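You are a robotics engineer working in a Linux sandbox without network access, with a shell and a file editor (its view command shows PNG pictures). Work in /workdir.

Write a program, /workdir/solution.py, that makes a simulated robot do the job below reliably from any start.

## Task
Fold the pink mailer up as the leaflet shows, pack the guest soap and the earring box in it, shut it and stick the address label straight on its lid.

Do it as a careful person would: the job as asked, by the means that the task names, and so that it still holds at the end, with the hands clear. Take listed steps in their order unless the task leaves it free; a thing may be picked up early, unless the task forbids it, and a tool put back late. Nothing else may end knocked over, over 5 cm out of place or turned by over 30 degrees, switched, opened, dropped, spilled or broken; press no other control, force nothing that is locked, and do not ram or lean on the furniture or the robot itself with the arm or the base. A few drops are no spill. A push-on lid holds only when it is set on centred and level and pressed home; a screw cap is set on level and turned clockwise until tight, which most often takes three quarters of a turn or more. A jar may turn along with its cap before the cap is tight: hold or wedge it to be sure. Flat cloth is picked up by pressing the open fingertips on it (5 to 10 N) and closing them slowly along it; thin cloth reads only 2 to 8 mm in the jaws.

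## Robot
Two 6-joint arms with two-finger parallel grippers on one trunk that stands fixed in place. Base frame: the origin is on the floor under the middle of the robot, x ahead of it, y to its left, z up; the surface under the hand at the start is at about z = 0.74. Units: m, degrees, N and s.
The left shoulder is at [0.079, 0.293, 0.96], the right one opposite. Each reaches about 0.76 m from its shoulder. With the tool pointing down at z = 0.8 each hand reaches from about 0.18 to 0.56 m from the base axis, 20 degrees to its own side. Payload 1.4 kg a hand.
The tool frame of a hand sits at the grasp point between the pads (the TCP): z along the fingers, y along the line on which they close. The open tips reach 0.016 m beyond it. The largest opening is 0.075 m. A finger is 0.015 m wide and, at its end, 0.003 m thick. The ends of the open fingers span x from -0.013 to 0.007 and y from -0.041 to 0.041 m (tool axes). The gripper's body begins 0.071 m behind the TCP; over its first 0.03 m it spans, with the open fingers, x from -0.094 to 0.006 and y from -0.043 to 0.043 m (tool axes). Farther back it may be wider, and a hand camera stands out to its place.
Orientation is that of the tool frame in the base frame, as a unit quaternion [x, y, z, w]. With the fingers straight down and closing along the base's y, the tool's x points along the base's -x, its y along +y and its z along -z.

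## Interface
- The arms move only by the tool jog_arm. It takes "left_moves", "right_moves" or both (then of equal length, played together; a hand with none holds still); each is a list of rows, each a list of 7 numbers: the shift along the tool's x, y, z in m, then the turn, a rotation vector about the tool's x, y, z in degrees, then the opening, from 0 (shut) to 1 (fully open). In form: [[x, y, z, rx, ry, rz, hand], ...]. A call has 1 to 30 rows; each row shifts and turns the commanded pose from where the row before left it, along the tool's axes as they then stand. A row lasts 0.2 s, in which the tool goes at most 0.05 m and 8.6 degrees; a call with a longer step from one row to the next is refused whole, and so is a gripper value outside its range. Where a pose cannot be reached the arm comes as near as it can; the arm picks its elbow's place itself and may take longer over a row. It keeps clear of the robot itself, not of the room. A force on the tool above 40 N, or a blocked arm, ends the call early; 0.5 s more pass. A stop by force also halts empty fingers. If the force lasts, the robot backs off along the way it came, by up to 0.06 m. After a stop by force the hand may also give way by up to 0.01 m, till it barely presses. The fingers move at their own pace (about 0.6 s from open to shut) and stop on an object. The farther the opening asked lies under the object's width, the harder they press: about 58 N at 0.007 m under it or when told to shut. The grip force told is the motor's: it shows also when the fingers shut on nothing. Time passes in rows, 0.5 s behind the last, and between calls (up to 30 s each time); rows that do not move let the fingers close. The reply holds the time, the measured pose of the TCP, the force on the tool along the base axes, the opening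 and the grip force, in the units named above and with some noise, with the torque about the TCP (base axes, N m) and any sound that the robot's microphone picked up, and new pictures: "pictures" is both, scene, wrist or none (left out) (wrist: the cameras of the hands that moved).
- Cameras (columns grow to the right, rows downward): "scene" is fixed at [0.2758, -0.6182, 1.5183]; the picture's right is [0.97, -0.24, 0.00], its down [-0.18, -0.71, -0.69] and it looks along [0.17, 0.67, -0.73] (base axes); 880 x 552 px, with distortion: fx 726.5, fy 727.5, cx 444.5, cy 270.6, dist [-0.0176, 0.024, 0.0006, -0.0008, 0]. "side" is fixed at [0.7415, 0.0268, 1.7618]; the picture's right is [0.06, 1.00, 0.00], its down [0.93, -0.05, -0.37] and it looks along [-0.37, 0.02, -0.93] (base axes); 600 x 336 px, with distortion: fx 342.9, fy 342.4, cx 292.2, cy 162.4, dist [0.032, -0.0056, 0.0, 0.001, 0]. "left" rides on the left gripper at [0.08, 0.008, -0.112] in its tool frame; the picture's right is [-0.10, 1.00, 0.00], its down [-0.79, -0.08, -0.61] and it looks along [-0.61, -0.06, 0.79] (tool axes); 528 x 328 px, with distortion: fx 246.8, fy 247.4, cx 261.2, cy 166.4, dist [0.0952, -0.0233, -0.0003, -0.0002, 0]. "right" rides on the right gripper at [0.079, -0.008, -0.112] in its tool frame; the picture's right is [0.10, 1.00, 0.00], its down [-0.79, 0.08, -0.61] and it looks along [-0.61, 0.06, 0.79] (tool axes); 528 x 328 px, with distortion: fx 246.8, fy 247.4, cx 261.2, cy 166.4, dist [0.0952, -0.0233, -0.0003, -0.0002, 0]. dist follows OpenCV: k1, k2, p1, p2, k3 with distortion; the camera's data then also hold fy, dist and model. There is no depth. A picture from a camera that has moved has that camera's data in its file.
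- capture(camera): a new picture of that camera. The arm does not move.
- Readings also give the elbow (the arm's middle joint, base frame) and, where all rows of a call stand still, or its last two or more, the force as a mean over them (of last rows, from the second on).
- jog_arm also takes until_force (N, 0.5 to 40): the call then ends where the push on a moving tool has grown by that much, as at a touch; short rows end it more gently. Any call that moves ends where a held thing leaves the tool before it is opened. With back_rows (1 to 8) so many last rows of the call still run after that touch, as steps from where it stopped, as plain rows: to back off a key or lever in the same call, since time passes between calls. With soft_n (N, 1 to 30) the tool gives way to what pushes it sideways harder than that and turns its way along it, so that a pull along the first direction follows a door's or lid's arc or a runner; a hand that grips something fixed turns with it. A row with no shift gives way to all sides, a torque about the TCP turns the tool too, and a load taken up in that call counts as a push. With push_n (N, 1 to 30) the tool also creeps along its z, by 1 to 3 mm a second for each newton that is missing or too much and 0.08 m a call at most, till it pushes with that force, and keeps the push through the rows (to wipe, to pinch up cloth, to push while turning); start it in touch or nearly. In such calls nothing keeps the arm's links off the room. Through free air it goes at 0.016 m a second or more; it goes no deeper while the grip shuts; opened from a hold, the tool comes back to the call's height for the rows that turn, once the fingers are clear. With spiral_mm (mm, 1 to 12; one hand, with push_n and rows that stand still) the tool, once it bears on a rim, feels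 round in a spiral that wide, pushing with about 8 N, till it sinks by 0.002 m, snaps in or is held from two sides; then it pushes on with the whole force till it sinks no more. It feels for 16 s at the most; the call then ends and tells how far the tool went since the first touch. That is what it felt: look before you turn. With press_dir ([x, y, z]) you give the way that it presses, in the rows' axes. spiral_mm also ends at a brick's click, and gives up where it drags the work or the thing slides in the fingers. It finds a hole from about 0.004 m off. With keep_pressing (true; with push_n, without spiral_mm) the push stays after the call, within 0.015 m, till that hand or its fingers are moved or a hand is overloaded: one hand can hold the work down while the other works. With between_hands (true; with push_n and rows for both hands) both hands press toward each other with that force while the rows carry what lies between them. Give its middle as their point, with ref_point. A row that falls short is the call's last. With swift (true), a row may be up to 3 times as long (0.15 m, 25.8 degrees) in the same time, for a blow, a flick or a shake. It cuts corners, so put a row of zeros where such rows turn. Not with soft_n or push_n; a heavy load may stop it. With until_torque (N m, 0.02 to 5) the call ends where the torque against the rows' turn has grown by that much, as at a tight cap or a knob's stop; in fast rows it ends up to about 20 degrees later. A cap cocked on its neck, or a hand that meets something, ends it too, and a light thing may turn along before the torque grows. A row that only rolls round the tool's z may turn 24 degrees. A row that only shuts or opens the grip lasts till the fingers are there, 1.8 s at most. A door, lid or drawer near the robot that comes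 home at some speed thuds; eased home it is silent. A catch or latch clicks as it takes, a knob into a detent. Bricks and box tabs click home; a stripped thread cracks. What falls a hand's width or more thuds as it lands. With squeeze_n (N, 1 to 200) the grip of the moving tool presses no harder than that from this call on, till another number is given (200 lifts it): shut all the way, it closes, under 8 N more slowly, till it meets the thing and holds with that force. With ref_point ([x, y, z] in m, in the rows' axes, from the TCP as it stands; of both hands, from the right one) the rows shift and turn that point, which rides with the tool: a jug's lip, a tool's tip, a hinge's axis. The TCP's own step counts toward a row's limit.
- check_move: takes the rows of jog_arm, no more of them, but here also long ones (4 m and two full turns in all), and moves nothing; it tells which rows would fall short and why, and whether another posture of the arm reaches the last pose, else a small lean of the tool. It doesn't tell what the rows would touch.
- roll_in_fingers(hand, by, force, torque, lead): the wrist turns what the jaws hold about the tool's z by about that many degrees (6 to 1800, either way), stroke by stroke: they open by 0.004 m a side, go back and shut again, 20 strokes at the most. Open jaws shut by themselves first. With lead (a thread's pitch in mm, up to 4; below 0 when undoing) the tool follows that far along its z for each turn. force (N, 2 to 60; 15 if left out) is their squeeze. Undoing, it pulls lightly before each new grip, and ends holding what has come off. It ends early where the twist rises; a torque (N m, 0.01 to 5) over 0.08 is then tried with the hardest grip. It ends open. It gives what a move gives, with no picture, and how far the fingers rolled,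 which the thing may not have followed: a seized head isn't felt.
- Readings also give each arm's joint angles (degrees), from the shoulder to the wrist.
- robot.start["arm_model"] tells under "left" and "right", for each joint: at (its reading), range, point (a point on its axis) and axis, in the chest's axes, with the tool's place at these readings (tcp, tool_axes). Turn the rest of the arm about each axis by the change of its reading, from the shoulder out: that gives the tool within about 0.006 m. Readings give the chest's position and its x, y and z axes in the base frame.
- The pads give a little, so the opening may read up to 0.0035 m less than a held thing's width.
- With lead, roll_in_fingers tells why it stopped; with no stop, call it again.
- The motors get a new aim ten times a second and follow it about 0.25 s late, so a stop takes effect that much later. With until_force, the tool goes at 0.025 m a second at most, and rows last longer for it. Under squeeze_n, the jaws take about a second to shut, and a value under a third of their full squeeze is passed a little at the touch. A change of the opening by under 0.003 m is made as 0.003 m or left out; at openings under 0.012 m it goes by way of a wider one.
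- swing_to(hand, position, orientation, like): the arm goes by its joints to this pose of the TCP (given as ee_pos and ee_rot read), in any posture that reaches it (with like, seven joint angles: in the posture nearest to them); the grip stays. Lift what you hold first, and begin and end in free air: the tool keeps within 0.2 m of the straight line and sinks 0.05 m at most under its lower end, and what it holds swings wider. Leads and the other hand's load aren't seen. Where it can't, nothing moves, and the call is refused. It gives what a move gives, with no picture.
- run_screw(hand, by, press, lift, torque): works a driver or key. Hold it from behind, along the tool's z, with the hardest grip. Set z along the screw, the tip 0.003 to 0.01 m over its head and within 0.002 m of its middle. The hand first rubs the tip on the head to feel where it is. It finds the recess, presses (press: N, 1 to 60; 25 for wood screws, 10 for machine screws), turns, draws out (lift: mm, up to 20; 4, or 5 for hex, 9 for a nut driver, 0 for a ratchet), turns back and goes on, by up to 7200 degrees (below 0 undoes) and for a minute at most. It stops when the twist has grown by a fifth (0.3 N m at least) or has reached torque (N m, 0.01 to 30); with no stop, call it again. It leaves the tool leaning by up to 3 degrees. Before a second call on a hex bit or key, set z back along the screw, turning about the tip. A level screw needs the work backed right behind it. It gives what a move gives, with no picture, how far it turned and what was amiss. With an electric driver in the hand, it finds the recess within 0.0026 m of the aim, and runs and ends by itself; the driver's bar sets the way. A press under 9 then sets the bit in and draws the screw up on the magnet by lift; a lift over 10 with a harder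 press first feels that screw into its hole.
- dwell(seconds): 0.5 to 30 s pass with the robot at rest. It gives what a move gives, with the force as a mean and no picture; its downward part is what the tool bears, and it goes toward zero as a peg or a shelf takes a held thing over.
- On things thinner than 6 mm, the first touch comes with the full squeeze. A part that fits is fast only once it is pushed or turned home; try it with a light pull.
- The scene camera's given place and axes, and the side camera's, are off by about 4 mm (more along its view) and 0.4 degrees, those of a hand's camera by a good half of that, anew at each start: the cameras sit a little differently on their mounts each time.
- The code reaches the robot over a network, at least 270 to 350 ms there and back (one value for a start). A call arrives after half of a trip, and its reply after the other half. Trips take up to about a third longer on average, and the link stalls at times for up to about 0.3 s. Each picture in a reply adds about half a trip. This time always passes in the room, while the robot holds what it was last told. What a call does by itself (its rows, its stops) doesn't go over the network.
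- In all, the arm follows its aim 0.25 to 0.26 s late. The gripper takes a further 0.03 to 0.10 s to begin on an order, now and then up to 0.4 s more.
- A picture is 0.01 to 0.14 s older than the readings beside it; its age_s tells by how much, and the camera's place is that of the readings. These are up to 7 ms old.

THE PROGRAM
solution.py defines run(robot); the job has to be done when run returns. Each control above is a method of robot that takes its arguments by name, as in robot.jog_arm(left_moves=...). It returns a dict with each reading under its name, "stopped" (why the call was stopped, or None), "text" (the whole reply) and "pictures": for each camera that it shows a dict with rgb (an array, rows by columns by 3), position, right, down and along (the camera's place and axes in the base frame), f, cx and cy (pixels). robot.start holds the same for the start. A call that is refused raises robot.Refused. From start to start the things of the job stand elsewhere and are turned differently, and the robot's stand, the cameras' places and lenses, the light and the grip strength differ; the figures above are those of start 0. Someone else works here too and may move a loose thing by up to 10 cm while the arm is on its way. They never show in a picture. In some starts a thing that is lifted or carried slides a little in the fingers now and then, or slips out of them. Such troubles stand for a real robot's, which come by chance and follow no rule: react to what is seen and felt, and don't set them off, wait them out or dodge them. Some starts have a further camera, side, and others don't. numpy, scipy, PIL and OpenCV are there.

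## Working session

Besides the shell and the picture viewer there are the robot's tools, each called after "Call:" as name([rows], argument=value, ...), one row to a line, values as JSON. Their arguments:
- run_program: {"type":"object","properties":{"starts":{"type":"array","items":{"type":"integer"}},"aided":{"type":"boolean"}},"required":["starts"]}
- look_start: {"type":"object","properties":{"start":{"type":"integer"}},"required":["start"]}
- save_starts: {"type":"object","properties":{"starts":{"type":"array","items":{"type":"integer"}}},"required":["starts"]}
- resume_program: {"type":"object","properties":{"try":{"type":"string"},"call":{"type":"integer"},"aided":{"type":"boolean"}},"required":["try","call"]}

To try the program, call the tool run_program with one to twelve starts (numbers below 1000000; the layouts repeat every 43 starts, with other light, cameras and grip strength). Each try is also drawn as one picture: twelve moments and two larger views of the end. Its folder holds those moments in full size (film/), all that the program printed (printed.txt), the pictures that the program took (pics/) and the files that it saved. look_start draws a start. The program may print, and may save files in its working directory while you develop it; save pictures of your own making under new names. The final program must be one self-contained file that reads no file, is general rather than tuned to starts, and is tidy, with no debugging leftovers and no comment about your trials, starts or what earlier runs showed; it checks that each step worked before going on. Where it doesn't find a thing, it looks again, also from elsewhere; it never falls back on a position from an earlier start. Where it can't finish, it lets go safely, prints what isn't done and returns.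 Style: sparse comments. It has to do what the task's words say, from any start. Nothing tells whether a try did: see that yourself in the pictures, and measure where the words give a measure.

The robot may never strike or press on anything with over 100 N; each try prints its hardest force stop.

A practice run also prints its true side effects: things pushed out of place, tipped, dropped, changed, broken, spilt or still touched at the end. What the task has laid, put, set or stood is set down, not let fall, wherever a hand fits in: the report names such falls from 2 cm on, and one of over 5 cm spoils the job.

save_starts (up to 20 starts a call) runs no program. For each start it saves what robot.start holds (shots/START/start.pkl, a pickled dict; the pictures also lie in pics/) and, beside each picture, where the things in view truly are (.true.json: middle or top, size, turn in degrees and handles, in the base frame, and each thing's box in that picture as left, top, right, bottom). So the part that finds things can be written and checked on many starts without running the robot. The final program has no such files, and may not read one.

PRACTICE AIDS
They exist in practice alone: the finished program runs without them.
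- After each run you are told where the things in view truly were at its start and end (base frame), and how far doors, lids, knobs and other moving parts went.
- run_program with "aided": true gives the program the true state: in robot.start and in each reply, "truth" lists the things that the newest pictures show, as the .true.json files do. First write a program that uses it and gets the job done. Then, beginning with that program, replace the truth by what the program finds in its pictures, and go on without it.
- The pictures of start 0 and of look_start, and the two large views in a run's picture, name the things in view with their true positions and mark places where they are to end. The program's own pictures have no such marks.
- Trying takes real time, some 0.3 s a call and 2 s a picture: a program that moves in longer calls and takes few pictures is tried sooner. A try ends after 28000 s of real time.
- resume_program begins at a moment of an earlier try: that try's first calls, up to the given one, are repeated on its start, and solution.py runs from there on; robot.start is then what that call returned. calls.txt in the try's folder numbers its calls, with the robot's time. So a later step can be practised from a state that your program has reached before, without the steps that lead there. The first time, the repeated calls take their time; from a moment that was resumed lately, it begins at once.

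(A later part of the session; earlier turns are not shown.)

Call:
run_program(starts=[309,317,335,319,316,301,304,310,321,328,331,342])

```text
start 309: the program ran to its end; ended at 912 s after 303 calls; force stops 0; side effects: none; picture: runs/068_start309/film.png
truly, at the start (base frame, m): pink mailer middle [0.346, -0.045, 0.741], turned 111.0 degrees; guest soap middle [0.435, 0.188, 0.749], turned 100.0 degrees; pink mailer inside top [0.342, -0.047, 0.743], turned 111.0 degrees; earring box middle [0.292, 0.264, 0.749], turned 130.0 degrees; address label middle [0.271, -0.424, 0.815], turned -118.0 degrees; pink mailer left back ear middle [0.311, -0.179, 0.741], turned to 0.0 degrees (shut 90.0, open 0.0); pink mailer back wall middle [0.269, -0.075, 0.741], turned to -0.0 degrees (shut 90.0, open 0.0); pink mailer left outer wall middle [0.39, -0.161, 0.741], turned to -0.0 degrees (shut 90.0, open 0.0); pink mailer left wall top middle [0.402, -0.193, 0.741], turned to -0.0 degrees (shut 90.0, open 0.0); pink mailer left lid wing middle [0.231, -0.201, 0.741], turned to 0.0 degrees (shut 90.0, open 0.0); pink mailer lid middle [0.194, -0.103, 0.741], turned to -0.0 degrees (shut 90.0, open 0.0); pink mailer left inner wall middle [0.414, -0.224, 0.741], turned to -0.0 degrees (shut 90.0, open 0.0); pink mailer left front ear middle [0.461, -0.122, 0.741], turned to -0.0 degrees (shut 90.0, open 0.0); pink mailer front wall middle [0.422, -0.016, 0.741], turned to 0.0 degrees (shut 90.0, open 0.0); pink mailer right back ear middle [0.231, 0.031, 0.741], turned to 0.0 degrees (shut 90.0, open 0.0); pink mailer right inner wall middle [0.278, 0.133, 0.741], turned to -0.0 degrees (shut 90.0, open 0.0)
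truly, at the end (base frame, m): pink mailer middle [0.475, -0.003, 0.741], turned -56.0 degrees; guest soap middle [0.455, 0.029, 0.752], turned -144.0 degrees; earring box middle [0.492, -0.026, 0.752], turned -146.0 degrees; address label middle [0.479, -0.026, 0.802], turned -50.0 degrees; pink mailer left wall top middle [0.424, 0.071, 0.803], turned to 81.7 degrees (shut 90.0, open 0.0); pink mailer left back ear middle [0.447, 0.087, 0.77], turned to 89.5 degrees (shut 90.0, open 0.0); pink mailer left outer wall middle [0.422, 0.074, 0.772], turned to 89.6 degrees (shut 90.0, open 0.0); pink mailer left inner wall middle [0.426, 0.068, 0.774], turned to 97.5 degrees (shut 90.0, open 0.0); pink mailer left lid wing middle [0.432, 0.062, 0.778], turned to 102.0 degrees (shut 90.0, open 0.0); pink mailer left front ear middle [0.4, 0.055, 0.771], turned to 89.5 degrees (shut 90.0, open 0.0); pink mailer right wall top middle [0.526, -0.077, 0.802], turned to 93.4 degrees (shut 90.0, open 0.0); pink mailer right front ear middle [0.502, -0.094, 0.771], turned to 89.6 degrees (shut 90.0, open 0.0); pink mailer front wall middle [0.432, -0.032, 0.772], turned to 89.2 degrees (shut 90.0, open 0.0); pink mailer tuck flap middle [0.435, -0.031, 0.771], turned to 88.1 degrees (shut 90.0, open 0.0); pink mailer right lid wing middle [0.52, -0.066, 0.778], turned to 103.1 degrees (shut 90.0, open 0.0); pink mailer right outer wall middle [0.528, -0.08, 0.772], turned to 89.6 degrees (shut 90.0, open 0.0)
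truly, parts that move: pink mailer left back ear turns from 90 (shut) to 0 (open) degrees: 0 at the start, 0 to 172 on the way, 89.5 at the end; pink mailer back wall turns from 90 (shut) to 0 (open) degrees: -0 at the start, -0.1 to 91.5 on the way, 91.2 at the end; pink mailer left outer wall turns from 90 (shut) to 0 (open) degrees: -0 at the start, -0 to 90.4 on the way, 89.6 at the end; pink mailer left wall top turns from 90 (shut) to 0 (open) degrees: -0 at the start, -0.2 to 99.1 on the way, 81.7 at the end; pink mailer left lid wing turns from 90 (shut) to 0 (open) degrees: 0 at the start, -0.1 to 172 on the way, 102 at the end; pink mailer lid turns from 90 (shut) to 0 (open) degrees: -0 at the start, -4.8 to 91.5 on the way, 91.5 at the end; pink mailer left inner wall turns from 90 (shut) to 0 (open) degrees: -0 at the start, -0 to 111 on the way, 97.5 at the end; pink mailer left front ear turns from 90 (shut) to 0 (open) degrees: -0 at the start, -31.2 to 172 on the way, 89.5 at the end
trying again: the guest soap slipped out of the fingers
The mailer is packed, shut and labelled.

start 317: the program ran to its end; ended at 857 s after 280 calls; force stops 0; side effects: none; picture: runs/068_start317/film.png
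truly, at the start (base frame, m): pink mailer middle [0.402, -0.146, 0.741], turned -65.0 degrees; guest soap middle [0.253, 0.086, 0.749], turned 37.0 degrees; pink mailer inside top [0.406, -0.144, 0.743], turned -65.0 degrees; earring box middle [0.35, 0.159, 0.749], turned -101.0 degrees; address label middle [0.356, -0.455, 0.815], turned -99.0 degrees; pink mailer left inner wall middle [0.321, 0.027, 0.741], turned to -0.0 degrees (shut 90.0, open 0.0); pink mailer left wall top middle [0.335, -0.003, 0.741], turned to -0.0 degrees (shut 90.0, open 0.0); pink mailer left outer wall middle [0.349, -0.033, 0.741], turned to -0.0 degrees (shut 90.0, open 0.0); pink mailer left front ear middle [0.281, -0.078, 0.741], turned to -0.0 degrees (shut 90.0, open 0.0); pink mailer front wall middle [0.329, -0.181, 0.741], turned to 0.0 degrees (shut 90.0, open 0.0); pink mailer right front ear middle [0.378, -0.282, 0.741], turned to -0.0 degrees (shut 90.0, open 0.0); pink mailer left back ear middle [0.427, -0.009, 0.741], turned to 0.0 degrees (shut 90.0, open 0.0); pink mailer right outer wall middle [0.455, -0.258, 0.741], turned to -0.0 degrees (shut 90.0, open 0.0); pink mailer right wall top middle [0.47, -0.288, 0.741], turned to -0.0 degrees (shut 90.0, open 0.0); pink mailer right inner wall middle [0.484, -0.318, 0.741], turned to -0.0 degrees (shut 90.0, open 0.0); pink mailer left lid wing middle [0.504, 0.018, 0.741], turned to 0.0 degrees (shut 90.0, open 0.0)
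truly, at the end (base frame, m): pink mailer middle [0.415, 0.002, 0.741], turned -40.0 degrees; guest soap middle [0.387, 0.025, 0.752], turned -129.0 degrees; pink mailer inside top [0.418, 0.005, 0.743], turned -40.0 degrees; earring box middle [0.434, -0.013, 0.752], turned -39.0 degrees; address label middle [0.431, -0.006, 0.802], turned -40.0 degrees; pink mailer left wall top middle [0.346, 0.059, 0.803], turned to 79.1 degrees (shut 90.0, open 0.0); pink mailer left back ear middle [0.364, 0.081, 0.77], turned to 89.5 degrees (shut 90.0, open 0.0); pink mailer left outer wall middle [0.343, 0.061, 0.772], turned to 89.7 degrees (shut 90.0, open 0.0); pink mailer left lid wing middle [0.357, 0.052, 0.778], turned to 101.9 degrees (shut 90.0, open 0.0); pink mailer left inner wall middle [0.349, 0.057, 0.774], turned to 100.1 degrees (shut 90.0, open 0.0); pink mailer left front ear middle [0.327, 0.036, 0.771], turned to 89.7 degrees (shut 90.0, open 0.0); pink mailer front wall middle [0.382, -0.038, 0.772], turned to 89.3 degrees (shut 90.0, open 0.0); pink mailer tuck flap middle [0.384, -0.036, 0.771], turned to 88.1 degrees (shut 90.0, open 0.0); pink mailer lid middle [0.416, 0.002, 0.8], turned to 91.5 degrees (shut 90.0, open 0.0); pink mailer back wall middle [0.448, 0.041, 0.772], turned to 91.2 degrees (shut 90.0, open 0.0); pink mailer right wall top middle [0.485, -0.056, 0.803], turned to 89.2 degrees (shut 90.0, open 0.0)
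truly, parts that move: pink mailer left inner wall turns from 90 (shut) to 0 (open) degrees: -0 at the start, -0 to 110.8 on the way, 100.1 at the end; pink mailer left wall top turns from 90 (shut) to 0 (open) degrees: -0 at the start, -0.1 to 87.1 on the way, 79.1 at the end; pink mailer left outer wall turns from 90 (shut) to 0 (open) degrees: -0 at the start, -0 to 90.5 on the way, 89.7 at the end; pink mailer left front ear turns from 90 (shut) to 0 (open) degrees: -0 at the start, -69 to 172 on the way, 89.7 at the end; pink mailer front wall turns from 90 (shut) to 0 (open) degrees: 0 at the start, 0 to 158.2 on the way, 89.3 at the end; pink mailer right front ear turns from 90 (shut) to 0 (open) degrees: -0 at the start, -69 to 172 on the way, 89.7 at the end; pink mailer left back ear turns from 90 (shut) to 0 (open) degrees: 0 at the start, 0 to 172 on the way, 89.5 at the end; pink mailer right outer wall turns from 90 (shut) to 0 (open) degrees: -0 at the start, -0 to 90.5 on the way, 89.6 at the end
trying again: the front wall did not come up
The mailer is packed, shut and labelled.

start 335: the program ran to its end; ended at 1135 s after 381 calls; force stops 0; side effects: none; picture: runs/068_start335/film.png
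truly, at the start (base frame, m): pink mailer middle [0.402, -0.063, 0.741], turned 66.0 degrees; guest soap middle [0.458, 0.283, 0.749], turned 144.0 degrees; pink mailer inside top [0.399, -0.061, 0.743], turned 66.0 degrees; earring box middle [0.566, 0.23, 0.749], turned -142.0 degrees; address label middle [0.377, -0.353, 0.815], turned -105.0 degrees; pink mailer right lid wing middle [0.297, 0.099, 0.741], turned to 0.0 degrees (shut 90.0, open 0.0); pink mailer right back ear middle [0.375, 0.073, 0.741], turned to 0.0 degrees (shut 90.0, open 0.0); pink mailer left back ear middle [0.283, -0.132, 0.741], turned to 0.0 degrees (shut 90.0, open 0.0); pink mailer left outer wall middle [0.351, -0.176, 0.741], turned to -0.0 degrees (shut 90.0, open 0.0); pink mailer left wall top middle [0.337, -0.206, 0.741], turned to -0.0 degrees (shut 90.0, open 0.0); pink mailer lid middle [0.254, 0.004, 0.741], turned to -0.0 degrees (shut 90.0, open 0.0); pink mailer left inner wall middle [0.324, -0.236, 0.741], turned to -0.0 degrees (shut 90.0, open 0.0); pink mailer left lid wing middle [0.211, -0.09, 0.741], turned to 0.0 degrees (shut 90.0, open 0.0); pink mailer back wall middle [0.328, -0.029, 0.741], turned to -0.0 degrees (shut 90.0, open 0.0); pink mailer right outer wall middle [0.454, 0.05, 0.741], turned to -0.0 degrees (shut 90.0, open 0.0); pink mailer tuck flap middle [0.185, 0.036, 0.741], turned to -0.0 degrees (shut 90.0, open 0.0)
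truly, at the end (base frame, m): pink mailer middle [0.461, -0.006, 0.741], turned -81.0 degrees; guest soap middle [0.445, 0.028, 0.752], turned -167.0 degrees; pink mailer inside top [0.465, -0.006, 0.743], turned -81.0 degrees; earring box middle [0.465, -0.037, 0.752], turned -77.0 degrees; address label middle [0.46, -0.027, 0.802], turned -79.0 degrees; pink mailer left wall top middle [0.446, 0.083, 0.803], turned to 83.4 degrees (shut 90.0, open 0.0); pink mailer right wall top middle [0.475, -0.095, 0.802], turned to 93.1 degrees (shut 90.0, open 0.0); pink mailer left front ear middle [0.417, 0.078, 0.771], turned to 89.4 degrees (shut 90.0, open 0.0); pink mailer left outer wall middle [0.445, 0.086, 0.772], turned to 89.6 degrees (shut 90.0, open 0.0); pink mailer right front ear middle [0.446, -0.1, 0.771], turned to 89.5 degrees (shut 90.0, open 0.0); pink mailer left inner wall middle [0.447, 0.079, 0.774], turned to 95.9 degrees (shut 90.0, open 0.0); pink mailer left lid wing middle [0.449, 0.07, 0.778], turned to 101.7 degrees (shut 90.0, open 0.0); pink mailer left back ear middle [0.474, 0.087, 0.77], turned to 89.5 degrees (shut 90.0, open 0.0); pink mailer right outer wall middle [0.476, -0.099, 0.772], turned to 89.6 degrees (shut 90.0, open 0.0); pink mailer right lid wing middle [0.475, -0.082, 0.778], turned to 102.6 degrees (shut 90.0, open 0.0); pink mailer right inner wall middle [0.475, -0.092, 0.772], turned to 86.2 degrees (shut 90.0, open 0.0)
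truly, parts that move: pink mailer right lid wing turns from 90 (shut) to 0 (open) degrees: 0 at the start, -1.1 to 172 on the way, 102.6 at the end; pink mailer right back ear turns from 90 (shut) to 0 (open) degrees: 0 at the start, 0 to 172 on the way, 89.5 at the end; pink mailer left back ear turns from 90 (shut) to 0 (open) degrees: 0 at the start, 0 to 172 on the way, 89.5 at the end; pink mailer left outer wall turns from 90 (shut) to 0 (open) degrees: -0 at the start, -0 to 90.4 on the way, 89.6 at the end; pink mailer left wall top turns from 90 (shut) to 0 (open) degrees: -0 at the start, -0.1 to 99.3 on the way, 83.4 at the end; pink mailer lid turns from 90 (shut) to 0 (open) degrees: -0 at the start, -10.7 to 91.5 on the way, 91.5 at the end; pink mailer left inner wall turns from 90 (shut) to 0 (open) degrees: -0 at the start, -0 to 109.5 on the way, 95.9 at the end; pink mailer left lid wing turns from 90 (shut) to 0 (open) degrees: 0 at the start, 0 to 172 on the way, 101.7 at the end
The mailer is packed, shut and labelled.

start 319: the program ran to its end; ended at 761 s after 245 calls; force stops 0; side effects: none; picture: runs/068_start319/film.png
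truly, at the start (base frame, m): pink mailer middle [0.361, -0.016, 0.741], turned -96.0 degrees; guest soap middle [0.591, 0.206, 0.749], turned 6.0 degrees; pink mailer inside top [0.365, -0.017, 0.743], turned -96.0 degrees; earring box middle [0.331, 0.255, 0.749], turned -107.0 degrees; address label middle [0.414, -0.447, 0.815], turned -123.0 degrees; pink mailer left front ear middle [0.293, 0.104, 0.741], turned to -0.0 degrees (shut 90.0, open 0.0); pink mailer right outer wall middle [0.348, -0.14, 0.741], turned to -0.0 degrees (shut 90.0, open 0.0); pink mailer right front ear middle [0.269, -0.12, 0.741], turned to -0.0 degrees (shut 90.0, open 0.0); pink mailer right wall top middle [0.344, -0.173, 0.741], turned to -0.0 degrees (shut 90.0, open 0.0); pink mailer left outer wall middle [0.374, 0.107, 0.741], turned to -0.0 degrees (shut 90.0, open 0.0); pink mailer right inner wall middle [0.341, -0.206, 0.741], turned to -0.0 degrees (shut 90.0, open 0.0); pink mailer left wall top middle [0.378, 0.141, 0.741], turned to -0.0 degrees (shut 90.0, open 0.0); pink mailer left inner wall middle [0.381, 0.174, 0.741], turned to -0.0 degrees (shut 90.0, open 0.0); pink mailer right back ear middle [0.429, -0.137, 0.741], turned to 0.0 degrees (shut 90.0, open 0.0); pink mailer front wall middle [0.28, -0.008, 0.741], turned to 0.0 degrees (shut 90.0, open 0.0); pink mailer left back ear middle [0.453, 0.087, 0.741], turned to 0.0 degrees (shut 90.0, open 0.0)
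truly, at the end (base frame, m): pink mailer middle [0.419, 0.019, 0.741], turned -94.0 degrees; guest soap middle [0.418, 0.054, 0.752], turned -3.0 degrees; pink mailer inside top [0.423, 0.019, 0.743], turned -94.0 degrees; earring box middle [0.41, -0.01, 0.752], turned -94.0 degrees; address label middle [0.412, 0.0, 0.802], turned -95.0 degrees; pink mailer right wall top middle [0.412, -0.071, 0.802], turned to 93.3 degrees (shut 90.0, open 0.0); pink mailer left wall top middle [0.425, 0.109, 0.803], turned to 82.4 degrees (shut 90.0, open 0.0); pink mailer right front ear middle [0.383, -0.068, 0.771], turned to 89.6 degrees (shut 90.0, open 0.0); pink mailer right outer wall middle [0.412, -0.074, 0.772], turned to 89.6 degrees (shut 90.0, open 0.0); pink mailer left front ear middle [0.396, 0.111, 0.771], turned to 89.5 degrees (shut 90.0, open 0.0); pink mailer right inner wall middle [0.413, -0.067, 0.772], turned to 86.0 degrees (shut 90.0, open 0.0); pink mailer right lid wing middle [0.415, -0.057, 0.778], turned to 103.2 degrees (shut 90.0, open 0.0); pink mailer left outer wall middle [0.425, 0.113, 0.772], turned to 89.6 degrees (shut 90.0, open 0.0); pink mailer left inner wall middle [0.425, 0.106, 0.774], turned to 96.8 degrees (shut 90.0, open 0.0); pink mailer left lid wing middle [0.425, 0.097, 0.778], turned to 101.9 degrees (shut 90.0, open 0.0); pink mailer left back ear middle [0.453, 0.107, 0.77], turned to 89.5 degrees (shut 90.0, open 0.0)
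truly, parts that move: pink mailer left front ear turns from 90 (shut) to 0 (open) degrees: -0 at the start, -37.2 to 172 on the way, 89.5 at the end; pink mailer right outer wall turns from 90 (shut) to 0 (open) degrees: -0 at the start, -0 to 90.4 on the way, 89.6 at the end; pink mailer right front ear turns from 90 (shut) to 0 (open) degrees: -0 at the start, -37.2 to 172 on the way, 89.6 at the end; pink mailer right wall top turns from 90 (shut) to 0 (open) degrees: -0 at the start, -0.1 to 99.3 on the way, 93.3 at the end; pink mailer left outer wall turns from 90 (shut) to 0 (open) degrees: -0 at the start, -0 to 90.4 on the way, 89.6 at the end; pink mailer right inner wall turns from 90 (shut) to 0 (open) degrees: -0 at the start, -0 to 109.8 on the way, 86 at the end; pink mailer left wall top turns from 90 (shut) to 0 (open) degrees: -0 at the start, -0.1 to 98.9 on the way, 82.4 at the end; pink mailer left inner wall turns from 90 (shut) to 0 (open) degrees: -0 at the start, -0 to 110.2 on the way, 96.8 at the end
The mailer is packed, shut and labelled.

start 316: the program ran to its end; ended at 837 s after 280 calls; force stops 0; side effects: none; picture: runs/068_start316/film.png
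truly, at the start (base frame, m): pink mailer middle [0.446, -0.047, 0.741], turned -40.0 degrees; guest soap middle [0.41, 0.249, 0.749], turned -5.0 degrees; pink mailer inside top [0.449, -0.044, 0.743], turned -40.0 degrees; earring box middle [0.302, 0.231, 0.749], turned 81.0 degrees; address label middle [0.31, -0.46, 0.815], turned -62.0 degrees; pink mailer front wall middle [0.394, -0.11, 0.741], turned to 0.0 degrees (shut 90.0, open 0.0); pink mailer left inner wall middle [0.299, 0.075, 0.741], turned to -0.0 degrees (shut 90.0, open 0.0); pink mailer right front ear middle [0.481, -0.181, 0.741], turned to -0.0 degrees (shut 90.0, open 0.0); pink mailer left wall top middle [0.325, 0.054, 0.741], turned to -0.0 degrees (shut 90.0, open 0.0); pink mailer left outer wall middle [0.351, 0.032, 0.741], turned to -0.0 degrees (shut 90.0, open 0.0); pink mailer left back ear middle [0.411, 0.087, 0.741], turned to 0.0 degrees (shut 90.0, open 0.0); pink mailer left front ear middle [0.308, -0.037, 0.741], turned to -0.0 degrees (shut 90.0, open 0.0); pink mailer left lid wing middle [0.469, 0.145, 0.741], turned to 0.0 degrees (shut 90.0, open 0.0); pink mailer right outer wall middle [0.542, -0.126, 0.741], turned to -0.0 degrees (shut 90.0, open 0.0); label feeder middle [0.354, -0.436, 0.777], turned -62.0 degrees; pink mailer right wall top middle [0.568, -0.148, 0.741], turned to -0.0 degrees (shut 90.0, open 0.0)
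truly, at the end (base frame, m): pink mailer middle [0.432, 0.01, 0.741], turned -39.0 degrees; guest soap middle [0.406, 0.037, 0.752], turned 52.0 degrees; pink mailer inside top [0.435, 0.013, 0.743], turned -39.0 degrees; earring box middle [0.453, -0.006, 0.752], turned -128.0 degrees; address label middle [0.444, -0.006, 0.802], turned -41.0 degrees; pink mailer left wall top middle [0.362, 0.067, 0.803], turned to 81.8 degrees (shut 90.0, open 0.0); pink mailer left back ear middle [0.38, 0.089, 0.77], turned to 89.5 degrees (shut 90.0, open 0.0); pink mailer left outer wall middle [0.36, 0.069, 0.772], turned to 89.6 degrees (shut 90.0, open 0.0); pink mailer left lid wing middle [0.373, 0.06, 0.778], turned to 101.9 degrees (shut 90.0, open 0.0); pink mailer left inner wall middle [0.365, 0.065, 0.774], turned to 97.4 degrees (shut 90.0, open 0.0); pink mailer left front ear middle [0.344, 0.045, 0.771], turned to 89.5 degrees (shut 90.0, open 0.0); pink mailer front wall middle [0.399, -0.03, 0.772], turned to 89.2 degrees (shut 90.0, open 0.0); pink mailer tuck flap middle [0.401, -0.028, 0.771], turned to 88.1 degrees (shut 90.0, open 0.0); pink mailer right front ear middle [0.483, -0.07, 0.771], turned to 89.6 degrees (shut 90.0, open 0.0); pink mailer right wall top middle [0.502, -0.047, 0.802], turned to 93.4 degrees (shut 90.0, open 0.0); pink mailer lid middle [0.432, 0.01, 0.8], turned to 91.5 degrees (shut 90.0, open 0.0)
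truly, parts that move: pink mailer front wall turns from 90 (shut) to 0 (open) degrees: 0 at the start, 0 to 150.7 on the way, 89.2 at the end; pink mailer left inner wall turns from 90 (shut) to 0 (open) degrees: -0 at the start, -0 to 110.5 on the way, 97.4 at the end; pink mailer right front ear turns from 90 (shut) to 0 (open) degrees: -0 at the start, -44 to 172 on the way, 89.6 at the end; pink mailer left wall top turns from 90 (shut) to 0 (open) degrees: -0 at the start, -0.1 to 99.1 on the way, 81.8 at the end; pink mailer left outer wall turns from 90 (shut) to 0 (open) degrees: -0 at the start, -0 to 90.4 on the way, 89.6 at the end; pink mailer left back ear turns from 90 (shut) to 0 (open) degrees: 0 at the start, 0 to 172 on the way, 89.5 at the end; pink mailer left front ear turns from 90 (shut) to 0 (open) degrees: -0 at the start, -44 to 172 on the way, 89.5 at the end; pink mailer left lid wing turns from 90 (shut) to 0 (open) degrees: 0 at the start, 0 to 172 on the way, 101.9 at the end
trying again: the guest soap slipped out of the fingers
trying again: the guest soap slipped out of the fingers
The mailer is packed, shut and labelled.

start 301: the program ran to its end; ended at 825 s after 275 calls; force stops 0; side effects: none; picture: runs/068_start301/film.png
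truly, at the start (base frame, m): pink mailer middle [0.386, -0.06, 0.741], turned -70.0 degrees; guest soap middle [0.367, 0.275, 0.749], turned 19.0 degrees; pink mailer inside top [0.39, -0.059, 0.743], turned -70.0 degrees; earring box middle [0.305, 0.379, 0.749], turned 116.0 degrees; address label middle [0.537, -0.235, 0.815], turned -65.0 degrees; pink mailer front wall middle [0.309, -0.089, 0.741], turned to 0.0 degrees (shut 90.0, open 0.0); pink mailer left inner wall middle [0.319, 0.119, 0.741], turned to -0.0 degrees (shut 90.0, open 0.0); pink mailer right front ear middle [0.35, -0.194, 0.741], turned to -0.0 degrees (shut 90.0, open 0.0); pink mailer left front ear middle [0.271, 0.017, 0.741], turned to -0.0 degrees (shut 90.0, open 0.0); pink mailer left wall top middle [0.331, 0.088, 0.741], turned to -0.0 degrees (shut 90.0, open 0.0); pink mailer right outer wall middle [0.429, -0.176, 0.741], turned to -0.0 degrees (shut 90.0, open 0.0); pink mailer left outer wall middle [0.343, 0.056, 0.741], turned to -0.0 degrees (shut 90.0, open 0.0); pink mailer back wall middle [0.463, -0.031, 0.741], turned to -0.0 degrees (shut 90.0, open 0.0); pink mailer right wall top middle [0.441, -0.208, 0.741], turned to -0.0 degrees (shut 90.0, open 0.0); pink mailer left back ear middle [0.422, 0.073, 0.741], turned to 0.0 degrees (shut 90.0, open 0.0); pink mailer right back ear middle [0.501, -0.137, 0.741], turned to 0.0 degrees (shut 90.0, open 0.0)
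truly, at the end (base frame, m): pink mailer middle [0.414, 0.015, 0.741], turned -26.0 degrees; guest soap middle [0.377, 0.027, 0.752], turned 65.0 degrees; pink mailer inside top [0.416, 0.018, 0.743], turned -26.0 degrees; earring box middle [0.437, 0.003, 0.752], turned -116.0 degrees; address label middle [0.433, 0.01, 0.802], turned -27.0 degrees; pink mailer left wall top middle [0.333, 0.054, 0.803], turned to 75.3 degrees (shut 90.0, open 0.0); pink mailer left back ear middle [0.346, 0.08, 0.77], turned to 89.5 degrees (shut 90.0, open 0.0); pink mailer left lid wing middle [0.345, 0.05, 0.778], turned to 102.1 degrees (shut 90.0, open 0.0); pink mailer front wall middle [0.391, -0.032, 0.772], turned to 89.3 degrees (shut 90.0, open 0.0); pink mailer left inner wall middle [0.336, 0.053, 0.775], turned to 103.8 degrees (shut 90.0, open 0.0); pink mailer left outer wall middle [0.33, 0.056, 0.772], turned to 89.7 degrees (shut 90.0, open 0.0); pink mailer tuck flap middle [0.393, -0.029, 0.771], turned to 88.1 degrees (shut 90.0, open 0.0); pink mailer back wall middle [0.436, 0.06, 0.772], turned to 91.2 degrees (shut 90.0, open 0.0); pink mailer lid middle [0.414, 0.015, 0.8], turned to 91.5 degrees (shut 90.0, open 0.0); pink mailer left front ear middle [0.32, 0.028, 0.771], turned to 89.6 degrees (shut 90.0, open 0.0); pink mailer right front ear middle [0.482, -0.051, 0.771], turned to 89.6 degrees (shut 90.0, open 0.0)
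truly, parts that move: pink mailer front wall turns from 90 (shut) to 0 (open) degrees: 0 at the start, 0 to 154.3 on the way, 89.3 at the end; pink mailer left inner wall turns from 90 (shut) to 0 (open) degrees: -0 at the start, -0 to 112.3 on the way, 103.8 at the end; pink mailer right front ear turns from 90 (shut) to 0 (open) degrees: -0 at the start, -56.6 to 172 on the way, 89.6 at the end; pink mailer left front ear turns from 90 (shut) to 0 (open) degrees: -0 at the start, -56.6 to 172 on the way, 89.6 at the end; pink mailer left wall top turns from 90 (shut) to 0 (open) degrees: -0 at the start, -0 to 79.8 on the way, 75.3 at the end; pink mailer right outer wall turns from 90 (shut) to 0 (open) degrees: -0 at the start, -0 to 90.5 on the way, 89.6 at the end; pink mailer left outer wall turns from 90 (shut) to 0 (open) degrees: -0 at the start, -0 to 90.4 on the way, 89.7 at the end; pink mailer back wall turns from 90 (shut) to 0 (open) degrees: -0 at the start, -0 to 91.9 on the way, 91.2 at the end
The mailer is packed, shut and labelled.

start 304: the program ran to its end; ended at 845 s after 271 calls; force stops 1, the hardest at 40 N; side effects: none; picture: runs/068_start304/film.png
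truly, at the start (base frame, m): pink mailer middle [0.505, 0.099, 0.741], turned 38.0 degrees; guest soap middle [0.6, 0.377, 0.749], turned 169.0 degrees; pink mailer inside top [0.503, 0.102, 0.743], turned 38.0 degrees; earring box middle [0.363, 0.381, 0.749], turned -165.0 degrees; address label middle [0.454, -0.205, 0.815], turned -116.0 degrees; pink mailer left inner wall middle [0.355, -0.018, 0.741], turned to -0.0 degrees (shut 90.0, open 0.0); pink mailer left wall top middle [0.381, 0.002, 0.741], turned to -0.0 degrees (shut 90.0, open 0.0); pink mailer left outer wall middle [0.408, 0.023, 0.741], turned to -0.0 degrees (shut 90.0, open 0.0); pink mailer left back ear middle [0.367, 0.094, 0.741], turned to 0.0 degrees (shut 90.0, open 0.0); pink mailer left front ear middle [0.466, -0.034, 0.741], turned to -0.0 degrees (shut 90.0, open 0.0); pink mailer left lid wing middle [0.323, 0.163, 0.741], turned to 0.0 degrees (shut 90.0, open 0.0); label feeder middle [0.499, -0.227, 0.777], turned -116.0 degrees; pink mailer back wall middle [0.455, 0.164, 0.741], turned to -0.0 degrees (shut 90.0, open 0.0); pink mailer tuck flap middle [0.359, 0.288, 0.741], turned to -0.0 degrees (shut 90.0, open 0.0); pink mailer front wall middle [0.556, 0.034, 0.741], turned to 0.0 degrees (shut 90.0, open 0.0); pink mailer lid middle [0.406, 0.227, 0.741], turned to -0.0 degrees (shut 90.0, open 0.0)
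truly, at the end (base frame, m): pink mailer middle [0.431, 0.105, 0.741], turned -95.0 degrees; guest soap middle [0.43, 0.138, 0.752], turned 177.0 degrees; pink mailer inside top [0.435, 0.105, 0.743], turned -95.0 degrees; earring box middle [0.425, 0.073, 0.752], turned -96.0 degrees; address label middle [0.419, 0.08, 0.802], turned -96.0 degrees; pink mailer right wall top middle [0.422, 0.015, 0.802], turned to 94.1 degrees (shut 90.0, open 0.0); pink mailer left wall top middle [0.439, 0.195, 0.803], turned to 82.4 degrees (shut 90.0, open 0.0); pink mailer right front ear middle [0.393, 0.018, 0.771], turned to 89.4 degrees (shut 90.0, open 0.0); pink mailer right outer wall middle [0.422, 0.012, 0.772], turned to 89.6 degrees (shut 90.0, open 0.0); pink mailer left front ear middle [0.41, 0.198, 0.771], turned to 89.4 degrees (shut 90.0, open 0.0); pink mailer right inner wall middle [0.423, 0.019, 0.772], turned to 85.2 degrees (shut 90.0, open 0.0); pink mailer right lid wing middle [0.425, 0.028, 0.778], turned to 103.3 degrees (shut 90.0, open 0.0); pink mailer left outer wall middle [0.439, 0.198, 0.772], turned to 89.6 degrees (shut 90.0, open 0.0); pink mailer left inner wall middle [0.439, 0.191, 0.774], turned to 96.8 degrees (shut 90.0, open 0.0); pink mailer left lid wing middle [0.439, 0.182, 0.778], turned to 102.0 degrees (shut 90.0, open 0.0); pink mailer right back ear middle [0.451, 0.013, 0.77], turned to 89.5 degrees (shut 90.0, open 0.0)
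truly, parts that move: pink mailer left inner wall turns from 90 (shut) to 0 (open) degrees: -0 at the start, -0 to 110.1 on the way, 96.8 at the end; pink mailer left wall top turns from 90 (shut) to 0 (open) degrees: -0 at the start, -0 to 99.1 on the way, 82.4 at the end; pink mailer left outer wall turns from 90 (shut) to 0 (open) degrees: -0 at the start, -0 to 90.4 on the way, 89.6 at the end; pink mailer left back ear turns from 90 (shut) to 0 (open) degrees: 0 at the start, 0 to 172 on the way, 89.5 at the end; pink mailer left front ear turns from 90 (shut) to 0 (open) degrees: -0 at the start, -28.8 to 172 on the way, 89.4 at the end; pink mailer left lid wing turns from 90 (shut) to 0 (open) degrees: 0 at the start, 0 to 172 on the way, 102 at the end; pink mailer back wall turns from 90 (shut) to 0 (open) degrees: -0 at the start, -0.1 to 92.8 on the way, 91.1 at the end; pink mailer tuck flap turns from 90 (shut) to 0 (open) degrees: -0 at the start, -0 to 116.9 on the way, 88.1 at the end
trying again: stopped in row 6 (right hand): the force on the tool passed its limit at 40 N (the readings are from after the stop); the commanded pose is now the measured one
trying again: a place is out of reach
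trying again: a place is out of reach
The mailer is packed, shut and labelled.

start 310: the program ran to its end; ended at 830 s after 276 calls; force stops 1, the hardest at 40 N; side effects: none; picture: runs/068_start310/film.png
truly, at the start (base frame, m): pink mailer middle [0.521, -0.014, 0.741], turned 124.0 degrees; guest soap middle [0.468, 0.291, 0.749], turned 93.0 degrees; pink mailer inside top [0.518, -0.016, 0.743], turned 124.0 degrees; earring box middle [0.386, 0.201, 0.749], turned 34.0 degrees; address label middle [0.555, -0.334, 0.815], turned -77.0 degrees; pink mailer tuck flap middle [0.322, -0.147, 0.741], turned to -0.0 degrees (shut 90.0, open 0.0); pink mailer lid middle [0.386, -0.104, 0.741], turned to -0.0 degrees (shut 90.0, open 0.0); pink mailer right inner wall middle [0.415, 0.145, 0.741], turned to -0.0 degrees (shut 90.0, open 0.0); pink mailer left lid wing middle [0.444, -0.191, 0.741], turned to 0.0 degrees (shut 90.0, open 0.0); pink mailer right wall top middle [0.433, 0.117, 0.741], turned to -0.0 degrees (shut 90.0, open 0.0); pink mailer right outer wall middle [0.452, 0.089, 0.741], turned to -0.0 degrees (shut 90.0, open 0.0); pink mailer back wall middle [0.453, -0.06, 0.741], turned to -0.0 degrees (shut 90.0, open 0.0); pink mailer right lid wing middle [0.328, -0.018, 0.741], turned to 0.0 degrees (shut 90.0, open 0.0); pink mailer right back ear middle [0.392, 0.035, 0.741], turned to 0.0 degrees (shut 90.0, open 0.0); pink mailer left back ear middle [0.517, -0.152, 0.741], turned to 0.0 degrees (shut 90.0, open 0.0); pink mailer right front ear middle [0.526, 0.124, 0.741], turned to -0.0 degrees (shut 90.0, open 0.0)
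truly, at the end (base frame, m): pink mailer middle [0.434, 0.005, 0.741], turned -36.0 degrees; guest soap middle [0.397, 0.023, 0.752], turned -126.0 degrees; pink mailer inside top [0.436, 0.008, 0.743], turned -36.0 degrees; address label middle [0.452, -0.01, 0.802], turned -37.0 degrees; pink mailer left wall top middle [0.361, 0.058, 0.803], turned to 79.5 degrees (shut 90.0, open 0.0); pink mailer left back ear middle [0.378, 0.081, 0.77], turned to 89.5 degrees (shut 90.0, open 0.0); pink mailer left outer wall middle [0.358, 0.06, 0.772], turned to 89.6 degrees (shut 90.0, open 0.0); pink mailer left lid wing middle [0.372, 0.051, 0.778], turned to 102.0 degrees (shut 90.0, open 0.0); pink mailer left inner wall middle [0.364, 0.056, 0.774], turned to 99.7 degrees (shut 90.0, open 0.0); pink mailer left front ear middle [0.344, 0.034, 0.771], turned to 89.8 degrees (shut 90.0, open 0.0); pink mailer front wall middle [0.404, -0.037, 0.772], turned to 89.3 degrees (shut 90.0, open 0.0); pink mailer tuck flap middle [0.405, -0.035, 0.771], turned to 88.1 degrees (shut 90.0, open 0.0); pink mailer lid middle [0.434, 0.005, 0.8], turned to 91.5 degrees (shut 90.0, open 0.0); pink mailer back wall middle [0.464, 0.046, 0.772], turned to 91.2 degrees (shut 90.0, open 0.0); pink mailer right front ear middle [0.49, -0.071, 0.771], turned to 89.6 degrees (shut 90.0, open 0.0); pink mailer right wall top middle [0.507, -0.048, 0.802], turned to 93.7 degrees (shut 90.0, open 0.0)
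truly, parts that move: pink mailer tuck flap turns from 90 (shut) to 0 (open) degrees: -0 at the start, -0 to 115.5 on the way, 88.1 at the end; pink mailer lid turns from 90 (shut) to 0 (open) degrees: -0 at the start, -4.9 to 91.5 on the way, 91.5 at the end; pink mailer right inner wall turns from 90 (shut) to 0 (open) degrees: -0 at the start, -0 to 110.7 on the way, 85.6 at the end; pink mailer left lid wing turns from 90 (shut) to 0 (open) degrees: 0 at the start, 0 to 172 on the way, 102 at the end; pink mailer right wall top turns from 90 (shut) to 0 (open) degrees: -0 at the start, -0.1 to 98.3 on the way, 93.7 at the end; pink mailer right outer wall turns from 90 (shut) to 0 (open) degrees: -0 at the start, -0.1 to 90.5 on the way, 89.6 at the end; pink mailer back wall turns from 90 (shut) to 0 (open) degrees: -0 at the start, -0.1 to 91.3 on the way, 91.2 at the end; pink mailer right lid wing turns from 90 (shut) to 0 (open) degrees: 0 at the start, 0 to 172 on the way, 103.1 at the end
trying again: stopped in row 8 (left hand): the force on the tool passed its limit at 40 N (the readings are from after the stop); the commanded pose is now the measured one
The mailer is packed, shut and labelled.

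start 321: the program ran to its end; ended at 746 s after 241 calls; force stops 0; side effects: none; picture: runs/068_start321/film.png
truly, at the start (base frame, m): pink mailer middle [0.438, 0.045, 0.741], turned -86.0 degrees; guest soap middle [0.679, 0.22, 0.749], turned 51.0 degrees; pink mailer inside top [0.442, 0.046, 0.743], turned -86.0 degrees; earring box middle [0.375, 0.306, 0.749], turned -77.0 degrees; address label middle [0.61, -0.24, 0.815], turned -64.0 degrees; pink mailer right front ear middle [0.365, -0.073, 0.741], turned to -0.0 degrees (shut 90.0, open 0.0); pink mailer left front ear middle [0.349, 0.152, 0.741], turned to -0.0 degrees (shut 90.0, open 0.0); pink mailer left wall top middle [0.426, 0.203, 0.741], turned to -0.0 degrees (shut 90.0, open 0.0); pink mailer left inner wall middle [0.424, 0.236, 0.741], turned to -0.0 degrees (shut 90.0, open 0.0); pink mailer left outer wall middle [0.429, 0.169, 0.741], turned to -0.0 degrees (shut 90.0, open 0.0); pink mailer front wall middle [0.356, 0.04, 0.741], turned to 0.0 degrees (shut 90.0, open 0.0); pink mailer right outer wall middle [0.446, -0.078, 0.741], turned to -0.0 degrees (shut 90.0, open 0.0); pink mailer right wall top middle [0.449, -0.112, 0.741], turned to -0.0 degrees (shut 90.0, open 0.0); pink mailer right inner wall middle [0.451, -0.145, 0.741], turned to -0.0 degrees (shut 90.0, open 0.0); pink mailer left back ear middle [0.51, 0.163, 0.741], turned to 0.0 degrees (shut 90.0, open 0.0); pink mailer right back ear middle [0.526, -0.061, 0.741], turned to 0.0 degrees (shut 90.0, open 0.0)
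truly, at the end (base frame, m): pink mailer middle [0.419, -0.001, 0.741], turned -29.0 degrees; guest soap middle [0.381, 0.012, 0.752], turned 64.0 degrees; earring box middle [0.44, -0.016, 0.752], turned -30.0 degrees; address label middle [0.44, -0.008, 0.802], turned -30.0 degrees; pink mailer left wall top middle [0.34, 0.042, 0.803], turned to 82.3 degrees (shut 90.0, open 0.0); pink mailer left back ear middle [0.354, 0.067, 0.77], turned to 89.5 degrees (shut 90.0, open 0.0); pink mailer left lid wing middle [0.352, 0.037, 0.778], turned to 101.9 degrees (shut 90.0, open 0.0); pink mailer left outer wall middle [0.337, 0.044, 0.772], turned to 89.6 degrees (shut 90.0, open 0.0); pink mailer left inner wall middle [0.344, 0.041, 0.774], turned to 97.0 degrees (shut 90.0, open 0.0); pink mailer front wall middle [0.394, -0.047, 0.772], turned to 89.3 degrees (shut 90.0, open 0.0); pink mailer tuck flap middle [0.395, -0.044, 0.771], turned to 88.1 degrees (shut 90.0, open 0.0); pink mailer back wall middle [0.444, 0.043, 0.772], turned to 91.2 degrees (shut 90.0, open 0.0); pink mailer left front ear middle [0.326, 0.017, 0.771], turned to 89.5 degrees (shut 90.0, open 0.0); pink mailer lid middle [0.419, -0.001, 0.8], turned to 91.5 degrees (shut 90.0, open 0.0); pink mailer right front ear middle [0.484, -0.071, 0.771], turned to 89.6 degrees (shut 90.0, open 0.0); pink mailer right wall top middle [0.498, -0.045, 0.802], turned to 93.6 degrees (shut 90.0, open 0.0)
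truly, parts that move: pink mailer right front ear turns from 90 (shut) to 0 (open) degrees: -0 at the start, -47.7 to 172 on the way, 89.6 at the end; pink mailer left front ear turns from 90 (shut) to 0 (open) degrees: -0 at the start, -47.7 to 172 on the way, 89.5 at the end; pink mailer left wall top turns from 90 (shut) to 0 (open) degrees: -0 at the start, -0.1 to 99.1 on the way, 82.3 at the end; pink mailer left inner wall turns from 90 (shut) to 0 (open) degrees: -0 at the start, -0 to 110.3 on the way, 97 at the end; pink mailer left outer wall turns from 90 (shut) to 0 (open) degrees: -0 at the start, -0 to 90.4 on the way, 89.6 at the end; pink mailer front wall turns from 90 (shut) to 0 (open) degrees: 0 at the start, 0 to 151.8 on the way, 89.3 at the end; pink mailer right outer wall turns from 90 (shut) to 0 (open) degrees: -0 at the start, -0 to 90.4 on the way, 89.6 at the end; pink mailer right wall top turns from 90 (shut) to 0 (open) degrees: -0 at the start, -0.1 to 98.8 on the way, 93.6 at the end
The mailer is packed, shut and labelled.

start 328: the program ran to its end; ended at 764 s after 252 calls; force stops 0; side effects: none; picture: runs/068_start328/film.png
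truly, at the start (base frame, m): pink mailer middle [0.324, 0.085, 0.741], turned -127.0 degrees; guest soap middle [0.275, 0.401, 0.749], turned 61.0 degrees; pink mailer inside top [0.327, 0.083, 0.743], turned -127.0 degrees; earring box middle [0.39, 0.354, 0.749], turned -108.0 degrees; address label middle [0.452, -0.251, 0.815], turned -107.0 degrees; pink mailer right outer wall middle [0.249, -0.014, 0.741], turned to -0.0 degrees (shut 90.0, open 0.0); pink mailer right wall top middle [0.228, -0.041, 0.741], turned to -0.0 degrees (shut 90.0, open 0.0); pink mailer right back ear middle [0.32, -0.053, 0.741], turned to 0.0 degrees (shut 90.0, open 0.0); pink mailer right inner wall middle [0.208, -0.067, 0.741], turned to -0.0 degrees (shut 90.0, open 0.0); pink mailer right front ear middle [0.192, 0.044, 0.741], turned to -0.0 degrees (shut 90.0, open 0.0); pink mailer left front ear middle [0.328, 0.223, 0.741], turned to -0.0 degrees (shut 90.0, open 0.0); pink mailer back wall middle [0.389, 0.035, 0.741], turned to -0.0 degrees (shut 90.0, open 0.0); pink mailer right lid wing middle [0.39, -0.096, 0.741], turned to 0.0 degrees (shut 90.0, open 0.0); pink mailer front wall middle [0.259, 0.134, 0.741], turned to 0.0 degrees (shut 90.0, open 0.0); pink mailer left outer wall middle [0.399, 0.184, 0.741], turned to -0.0 degrees (shut 90.0, open 0.0); pink mailer lid middle [0.453, -0.013, 0.741], turned to -0.0 degrees (shut 90.0, open 0.0)
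truly, at the end (base frame, m): pink mailer middle [0.458, 0.004, 0.741], turned -74.0 degrees; guest soap middle [0.45, 0.038, 0.752], turned 18.0 degrees; address label middle [0.462, -0.022, 0.802], turned -74.0 degrees; pink mailer left wall top middle [0.434, 0.091, 0.803], turned to 82.0 degrees (shut 90.0, open 0.0); pink mailer right wall top middle [0.483, -0.083, 0.802], turned to 93.3 degrees (shut 90.0, open 0.0); pink mailer left outer wall middle [0.433, 0.094, 0.772], turned to 89.6 degrees (shut 90.0, open 0.0); pink mailer left front ear middle [0.405, 0.083, 0.771], turned to 89.6 degrees (shut 90.0, open 0.0); pink mailer left inner wall middle [0.435, 0.087, 0.774], turned to 97.3 degrees (shut 90.0, open 0.0); pink mailer right front ear middle [0.455, -0.09, 0.771], turned to 89.5 degrees (shut 90.0, open 0.0); pink mailer left lid wing middle [0.438, 0.079, 0.778], turned to 101.7 degrees (shut 90.0, open 0.0); pink mailer left back ear middle [0.461, 0.099, 0.77], turned to 89.5 degrees (shut 90.0, open 0.0); pink mailer right outer wall middle [0.484, -0.086, 0.772], turned to 89.6 degrees (shut 90.0, open 0.0); label feeder middle [0.5, -0.266, 0.777], turned -107.0 degrees; pink mailer right lid wing middle [0.481, -0.069, 0.778], turned to 103.0 degrees (shut 90.0, open 0.0); pink mailer right inner wall middle [0.482, -0.079, 0.772], turned to 86.1 degrees (shut 90.0, open 0.0); pink mailer right back ear middle [0.51, -0.075, 0.77], turned to 89.5 degrees (shut 90.0, open 0.0)
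truly, parts that move: pink mailer right outer wall turns from 90 (shut) to 0 (open) degrees: -0 at the start, -0 to 90.4 on the way, 89.6 at the end; pink mailer right wall top turns from 90 (shut) to 0 (open) degrees: -0 at the start, -0.1 to 99.2 on the way, 93.3 at the end; pink mailer right back ear turns from 90 (shut) to 0 (open) degrees: 0 at the start, 0 to 172 on the way, 89.5 at the end; pink mailer right inner wall turns from 90 (shut) to 0 (open) degrees: -0 at the start, -0 to 111.6 on the way, 86.1 at the end; pink mailer right front ear turns from 90 (shut) to 0 (open) degrees: -0 at the start, -25.4 to 172 on the way, 89.5 at the end; pink mailer left front ear turns from 90 (shut) to 0 (open) degrees: -0 at the start, -25.4 to 172 on the way, 89.6 at the end; pink mailer back wall turns from 90 (shut) to 0 (open) degrees: -0 at the start, -0 to 92.7 on the way, 91.2 at the end; pink mailer right lid wing turns from 90 (shut) to 0 (open) degrees: 0 at the start, 0 to 172 on the way, 103 at the end
The mailer is packed, shut and labelled.

start 331: the program ran to its end; ended at 759 s after 247 calls; force stops 0; side effects: none; picture: runs/068_start331/film.png
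truly, at the start (base frame, m): pink mailer middle [0.277, -0.112, 0.741], turned -138.0 degrees; guest soap middle [0.338, 0.334, 0.749], turned 85.0 degrees; pink mailer inside top [0.28, -0.115, 0.743], turned -138.0 degrees; earring box middle [0.496, 0.115, 0.749], turned -86.0 degrees; address label middle [0.305, -0.491, 0.815], turned -66.0 degrees; pink mailer back wall middle [0.332, -0.173, 0.741], turned to -0.0 degrees (shut 90.0, open 0.0); pink mailer right back ear middle [0.247, -0.247, 0.741], turned to 0.0 degrees (shut 90.0, open 0.0); pink mailer right outer wall middle [0.184, -0.194, 0.741], turned to -0.0 degrees (shut 90.0, open 0.0); pink mailer lid middle [0.385, -0.234, 0.741], turned to -0.0 degrees (shut 90.0, open 0.0); pink mailer front wall middle [0.223, -0.051, 0.741], turned to 0.0 degrees (shut 90.0, open 0.0); pink mailer left back ear middle [0.415, -0.098, 0.741], turned to 0.0 degrees (shut 90.0, open 0.0); pink mailer right lid wing middle [0.307, -0.303, 0.741], turned to 0.0 degrees (shut 90.0, open 0.0); pink mailer left outer wall middle [0.37, -0.03, 0.741], turned to -0.0 degrees (shut 90.0, open 0.0); pink mailer left lid wing middle [0.463, -0.164, 0.741], turned to 0.0 degrees (shut 90.0, open 0.0); pink mailer right inner wall middle [0.135, -0.239, 0.741], turned to -0.0 degrees (shut 90.0, open 0.0); pink mailer left front ear middle [0.308, 0.023, 0.741], turned to -0.0 degrees (shut 90.0, open 0.0)
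truly, at the end (base frame, m): pink mailer middle [0.426, -0.007, 0.741], turned -32.0 degrees; guest soap middle [0.394, 0.012, 0.752], turned 59.0 degrees; pink mailer inside top [0.428, -0.004, 0.743], turned -32.0 degrees; earring box middle [0.45, -0.019, 0.752], turned -31.0 degrees; address label middle [0.444, -0.02, 0.802], turned -32.0 degrees; pink mailer left wall top middle [0.349, 0.04, 0.803], turned to 78.9 degrees (shut 90.0, open 0.0); pink mailer left back ear middle [0.364, 0.064, 0.77], turned to 89.5 degrees (shut 90.0, open 0.0); pink mailer left lid wing middle [0.361, 0.035, 0.778], turned to 101.9 degrees (shut 90.0, open 0.0); pink mailer left outer wall middle [0.347, 0.042, 0.772], turned to 89.7 degrees (shut 90.0, open 0.0); pink mailer left inner wall middle [0.353, 0.038, 0.774], turned to 100.3 degrees (shut 90.0, open 0.0); pink mailer front wall middle [0.399, -0.051, 0.772], turned to 89.3 degrees (shut 90.0, open 0.0); pink mailer tuck flap middle [0.4, -0.049, 0.771], turned to 88.1 degrees (shut 90.0, open 0.0); pink mailer left front ear middle [0.334, 0.015, 0.771], turned to 89.5 degrees (shut 90.0, open 0.0); pink mailer back wall middle [0.453, 0.036, 0.772], turned to 91.2 degrees (shut 90.0, open 0.0); pink mailer lid middle [0.426, -0.007, 0.8], turned to 91.5 degrees (shut 90.0, open 0.0); pink mailer right front ear middle [0.487, -0.08, 0.771], turned to 89.5 degrees (shut 90.0, open 0.0)
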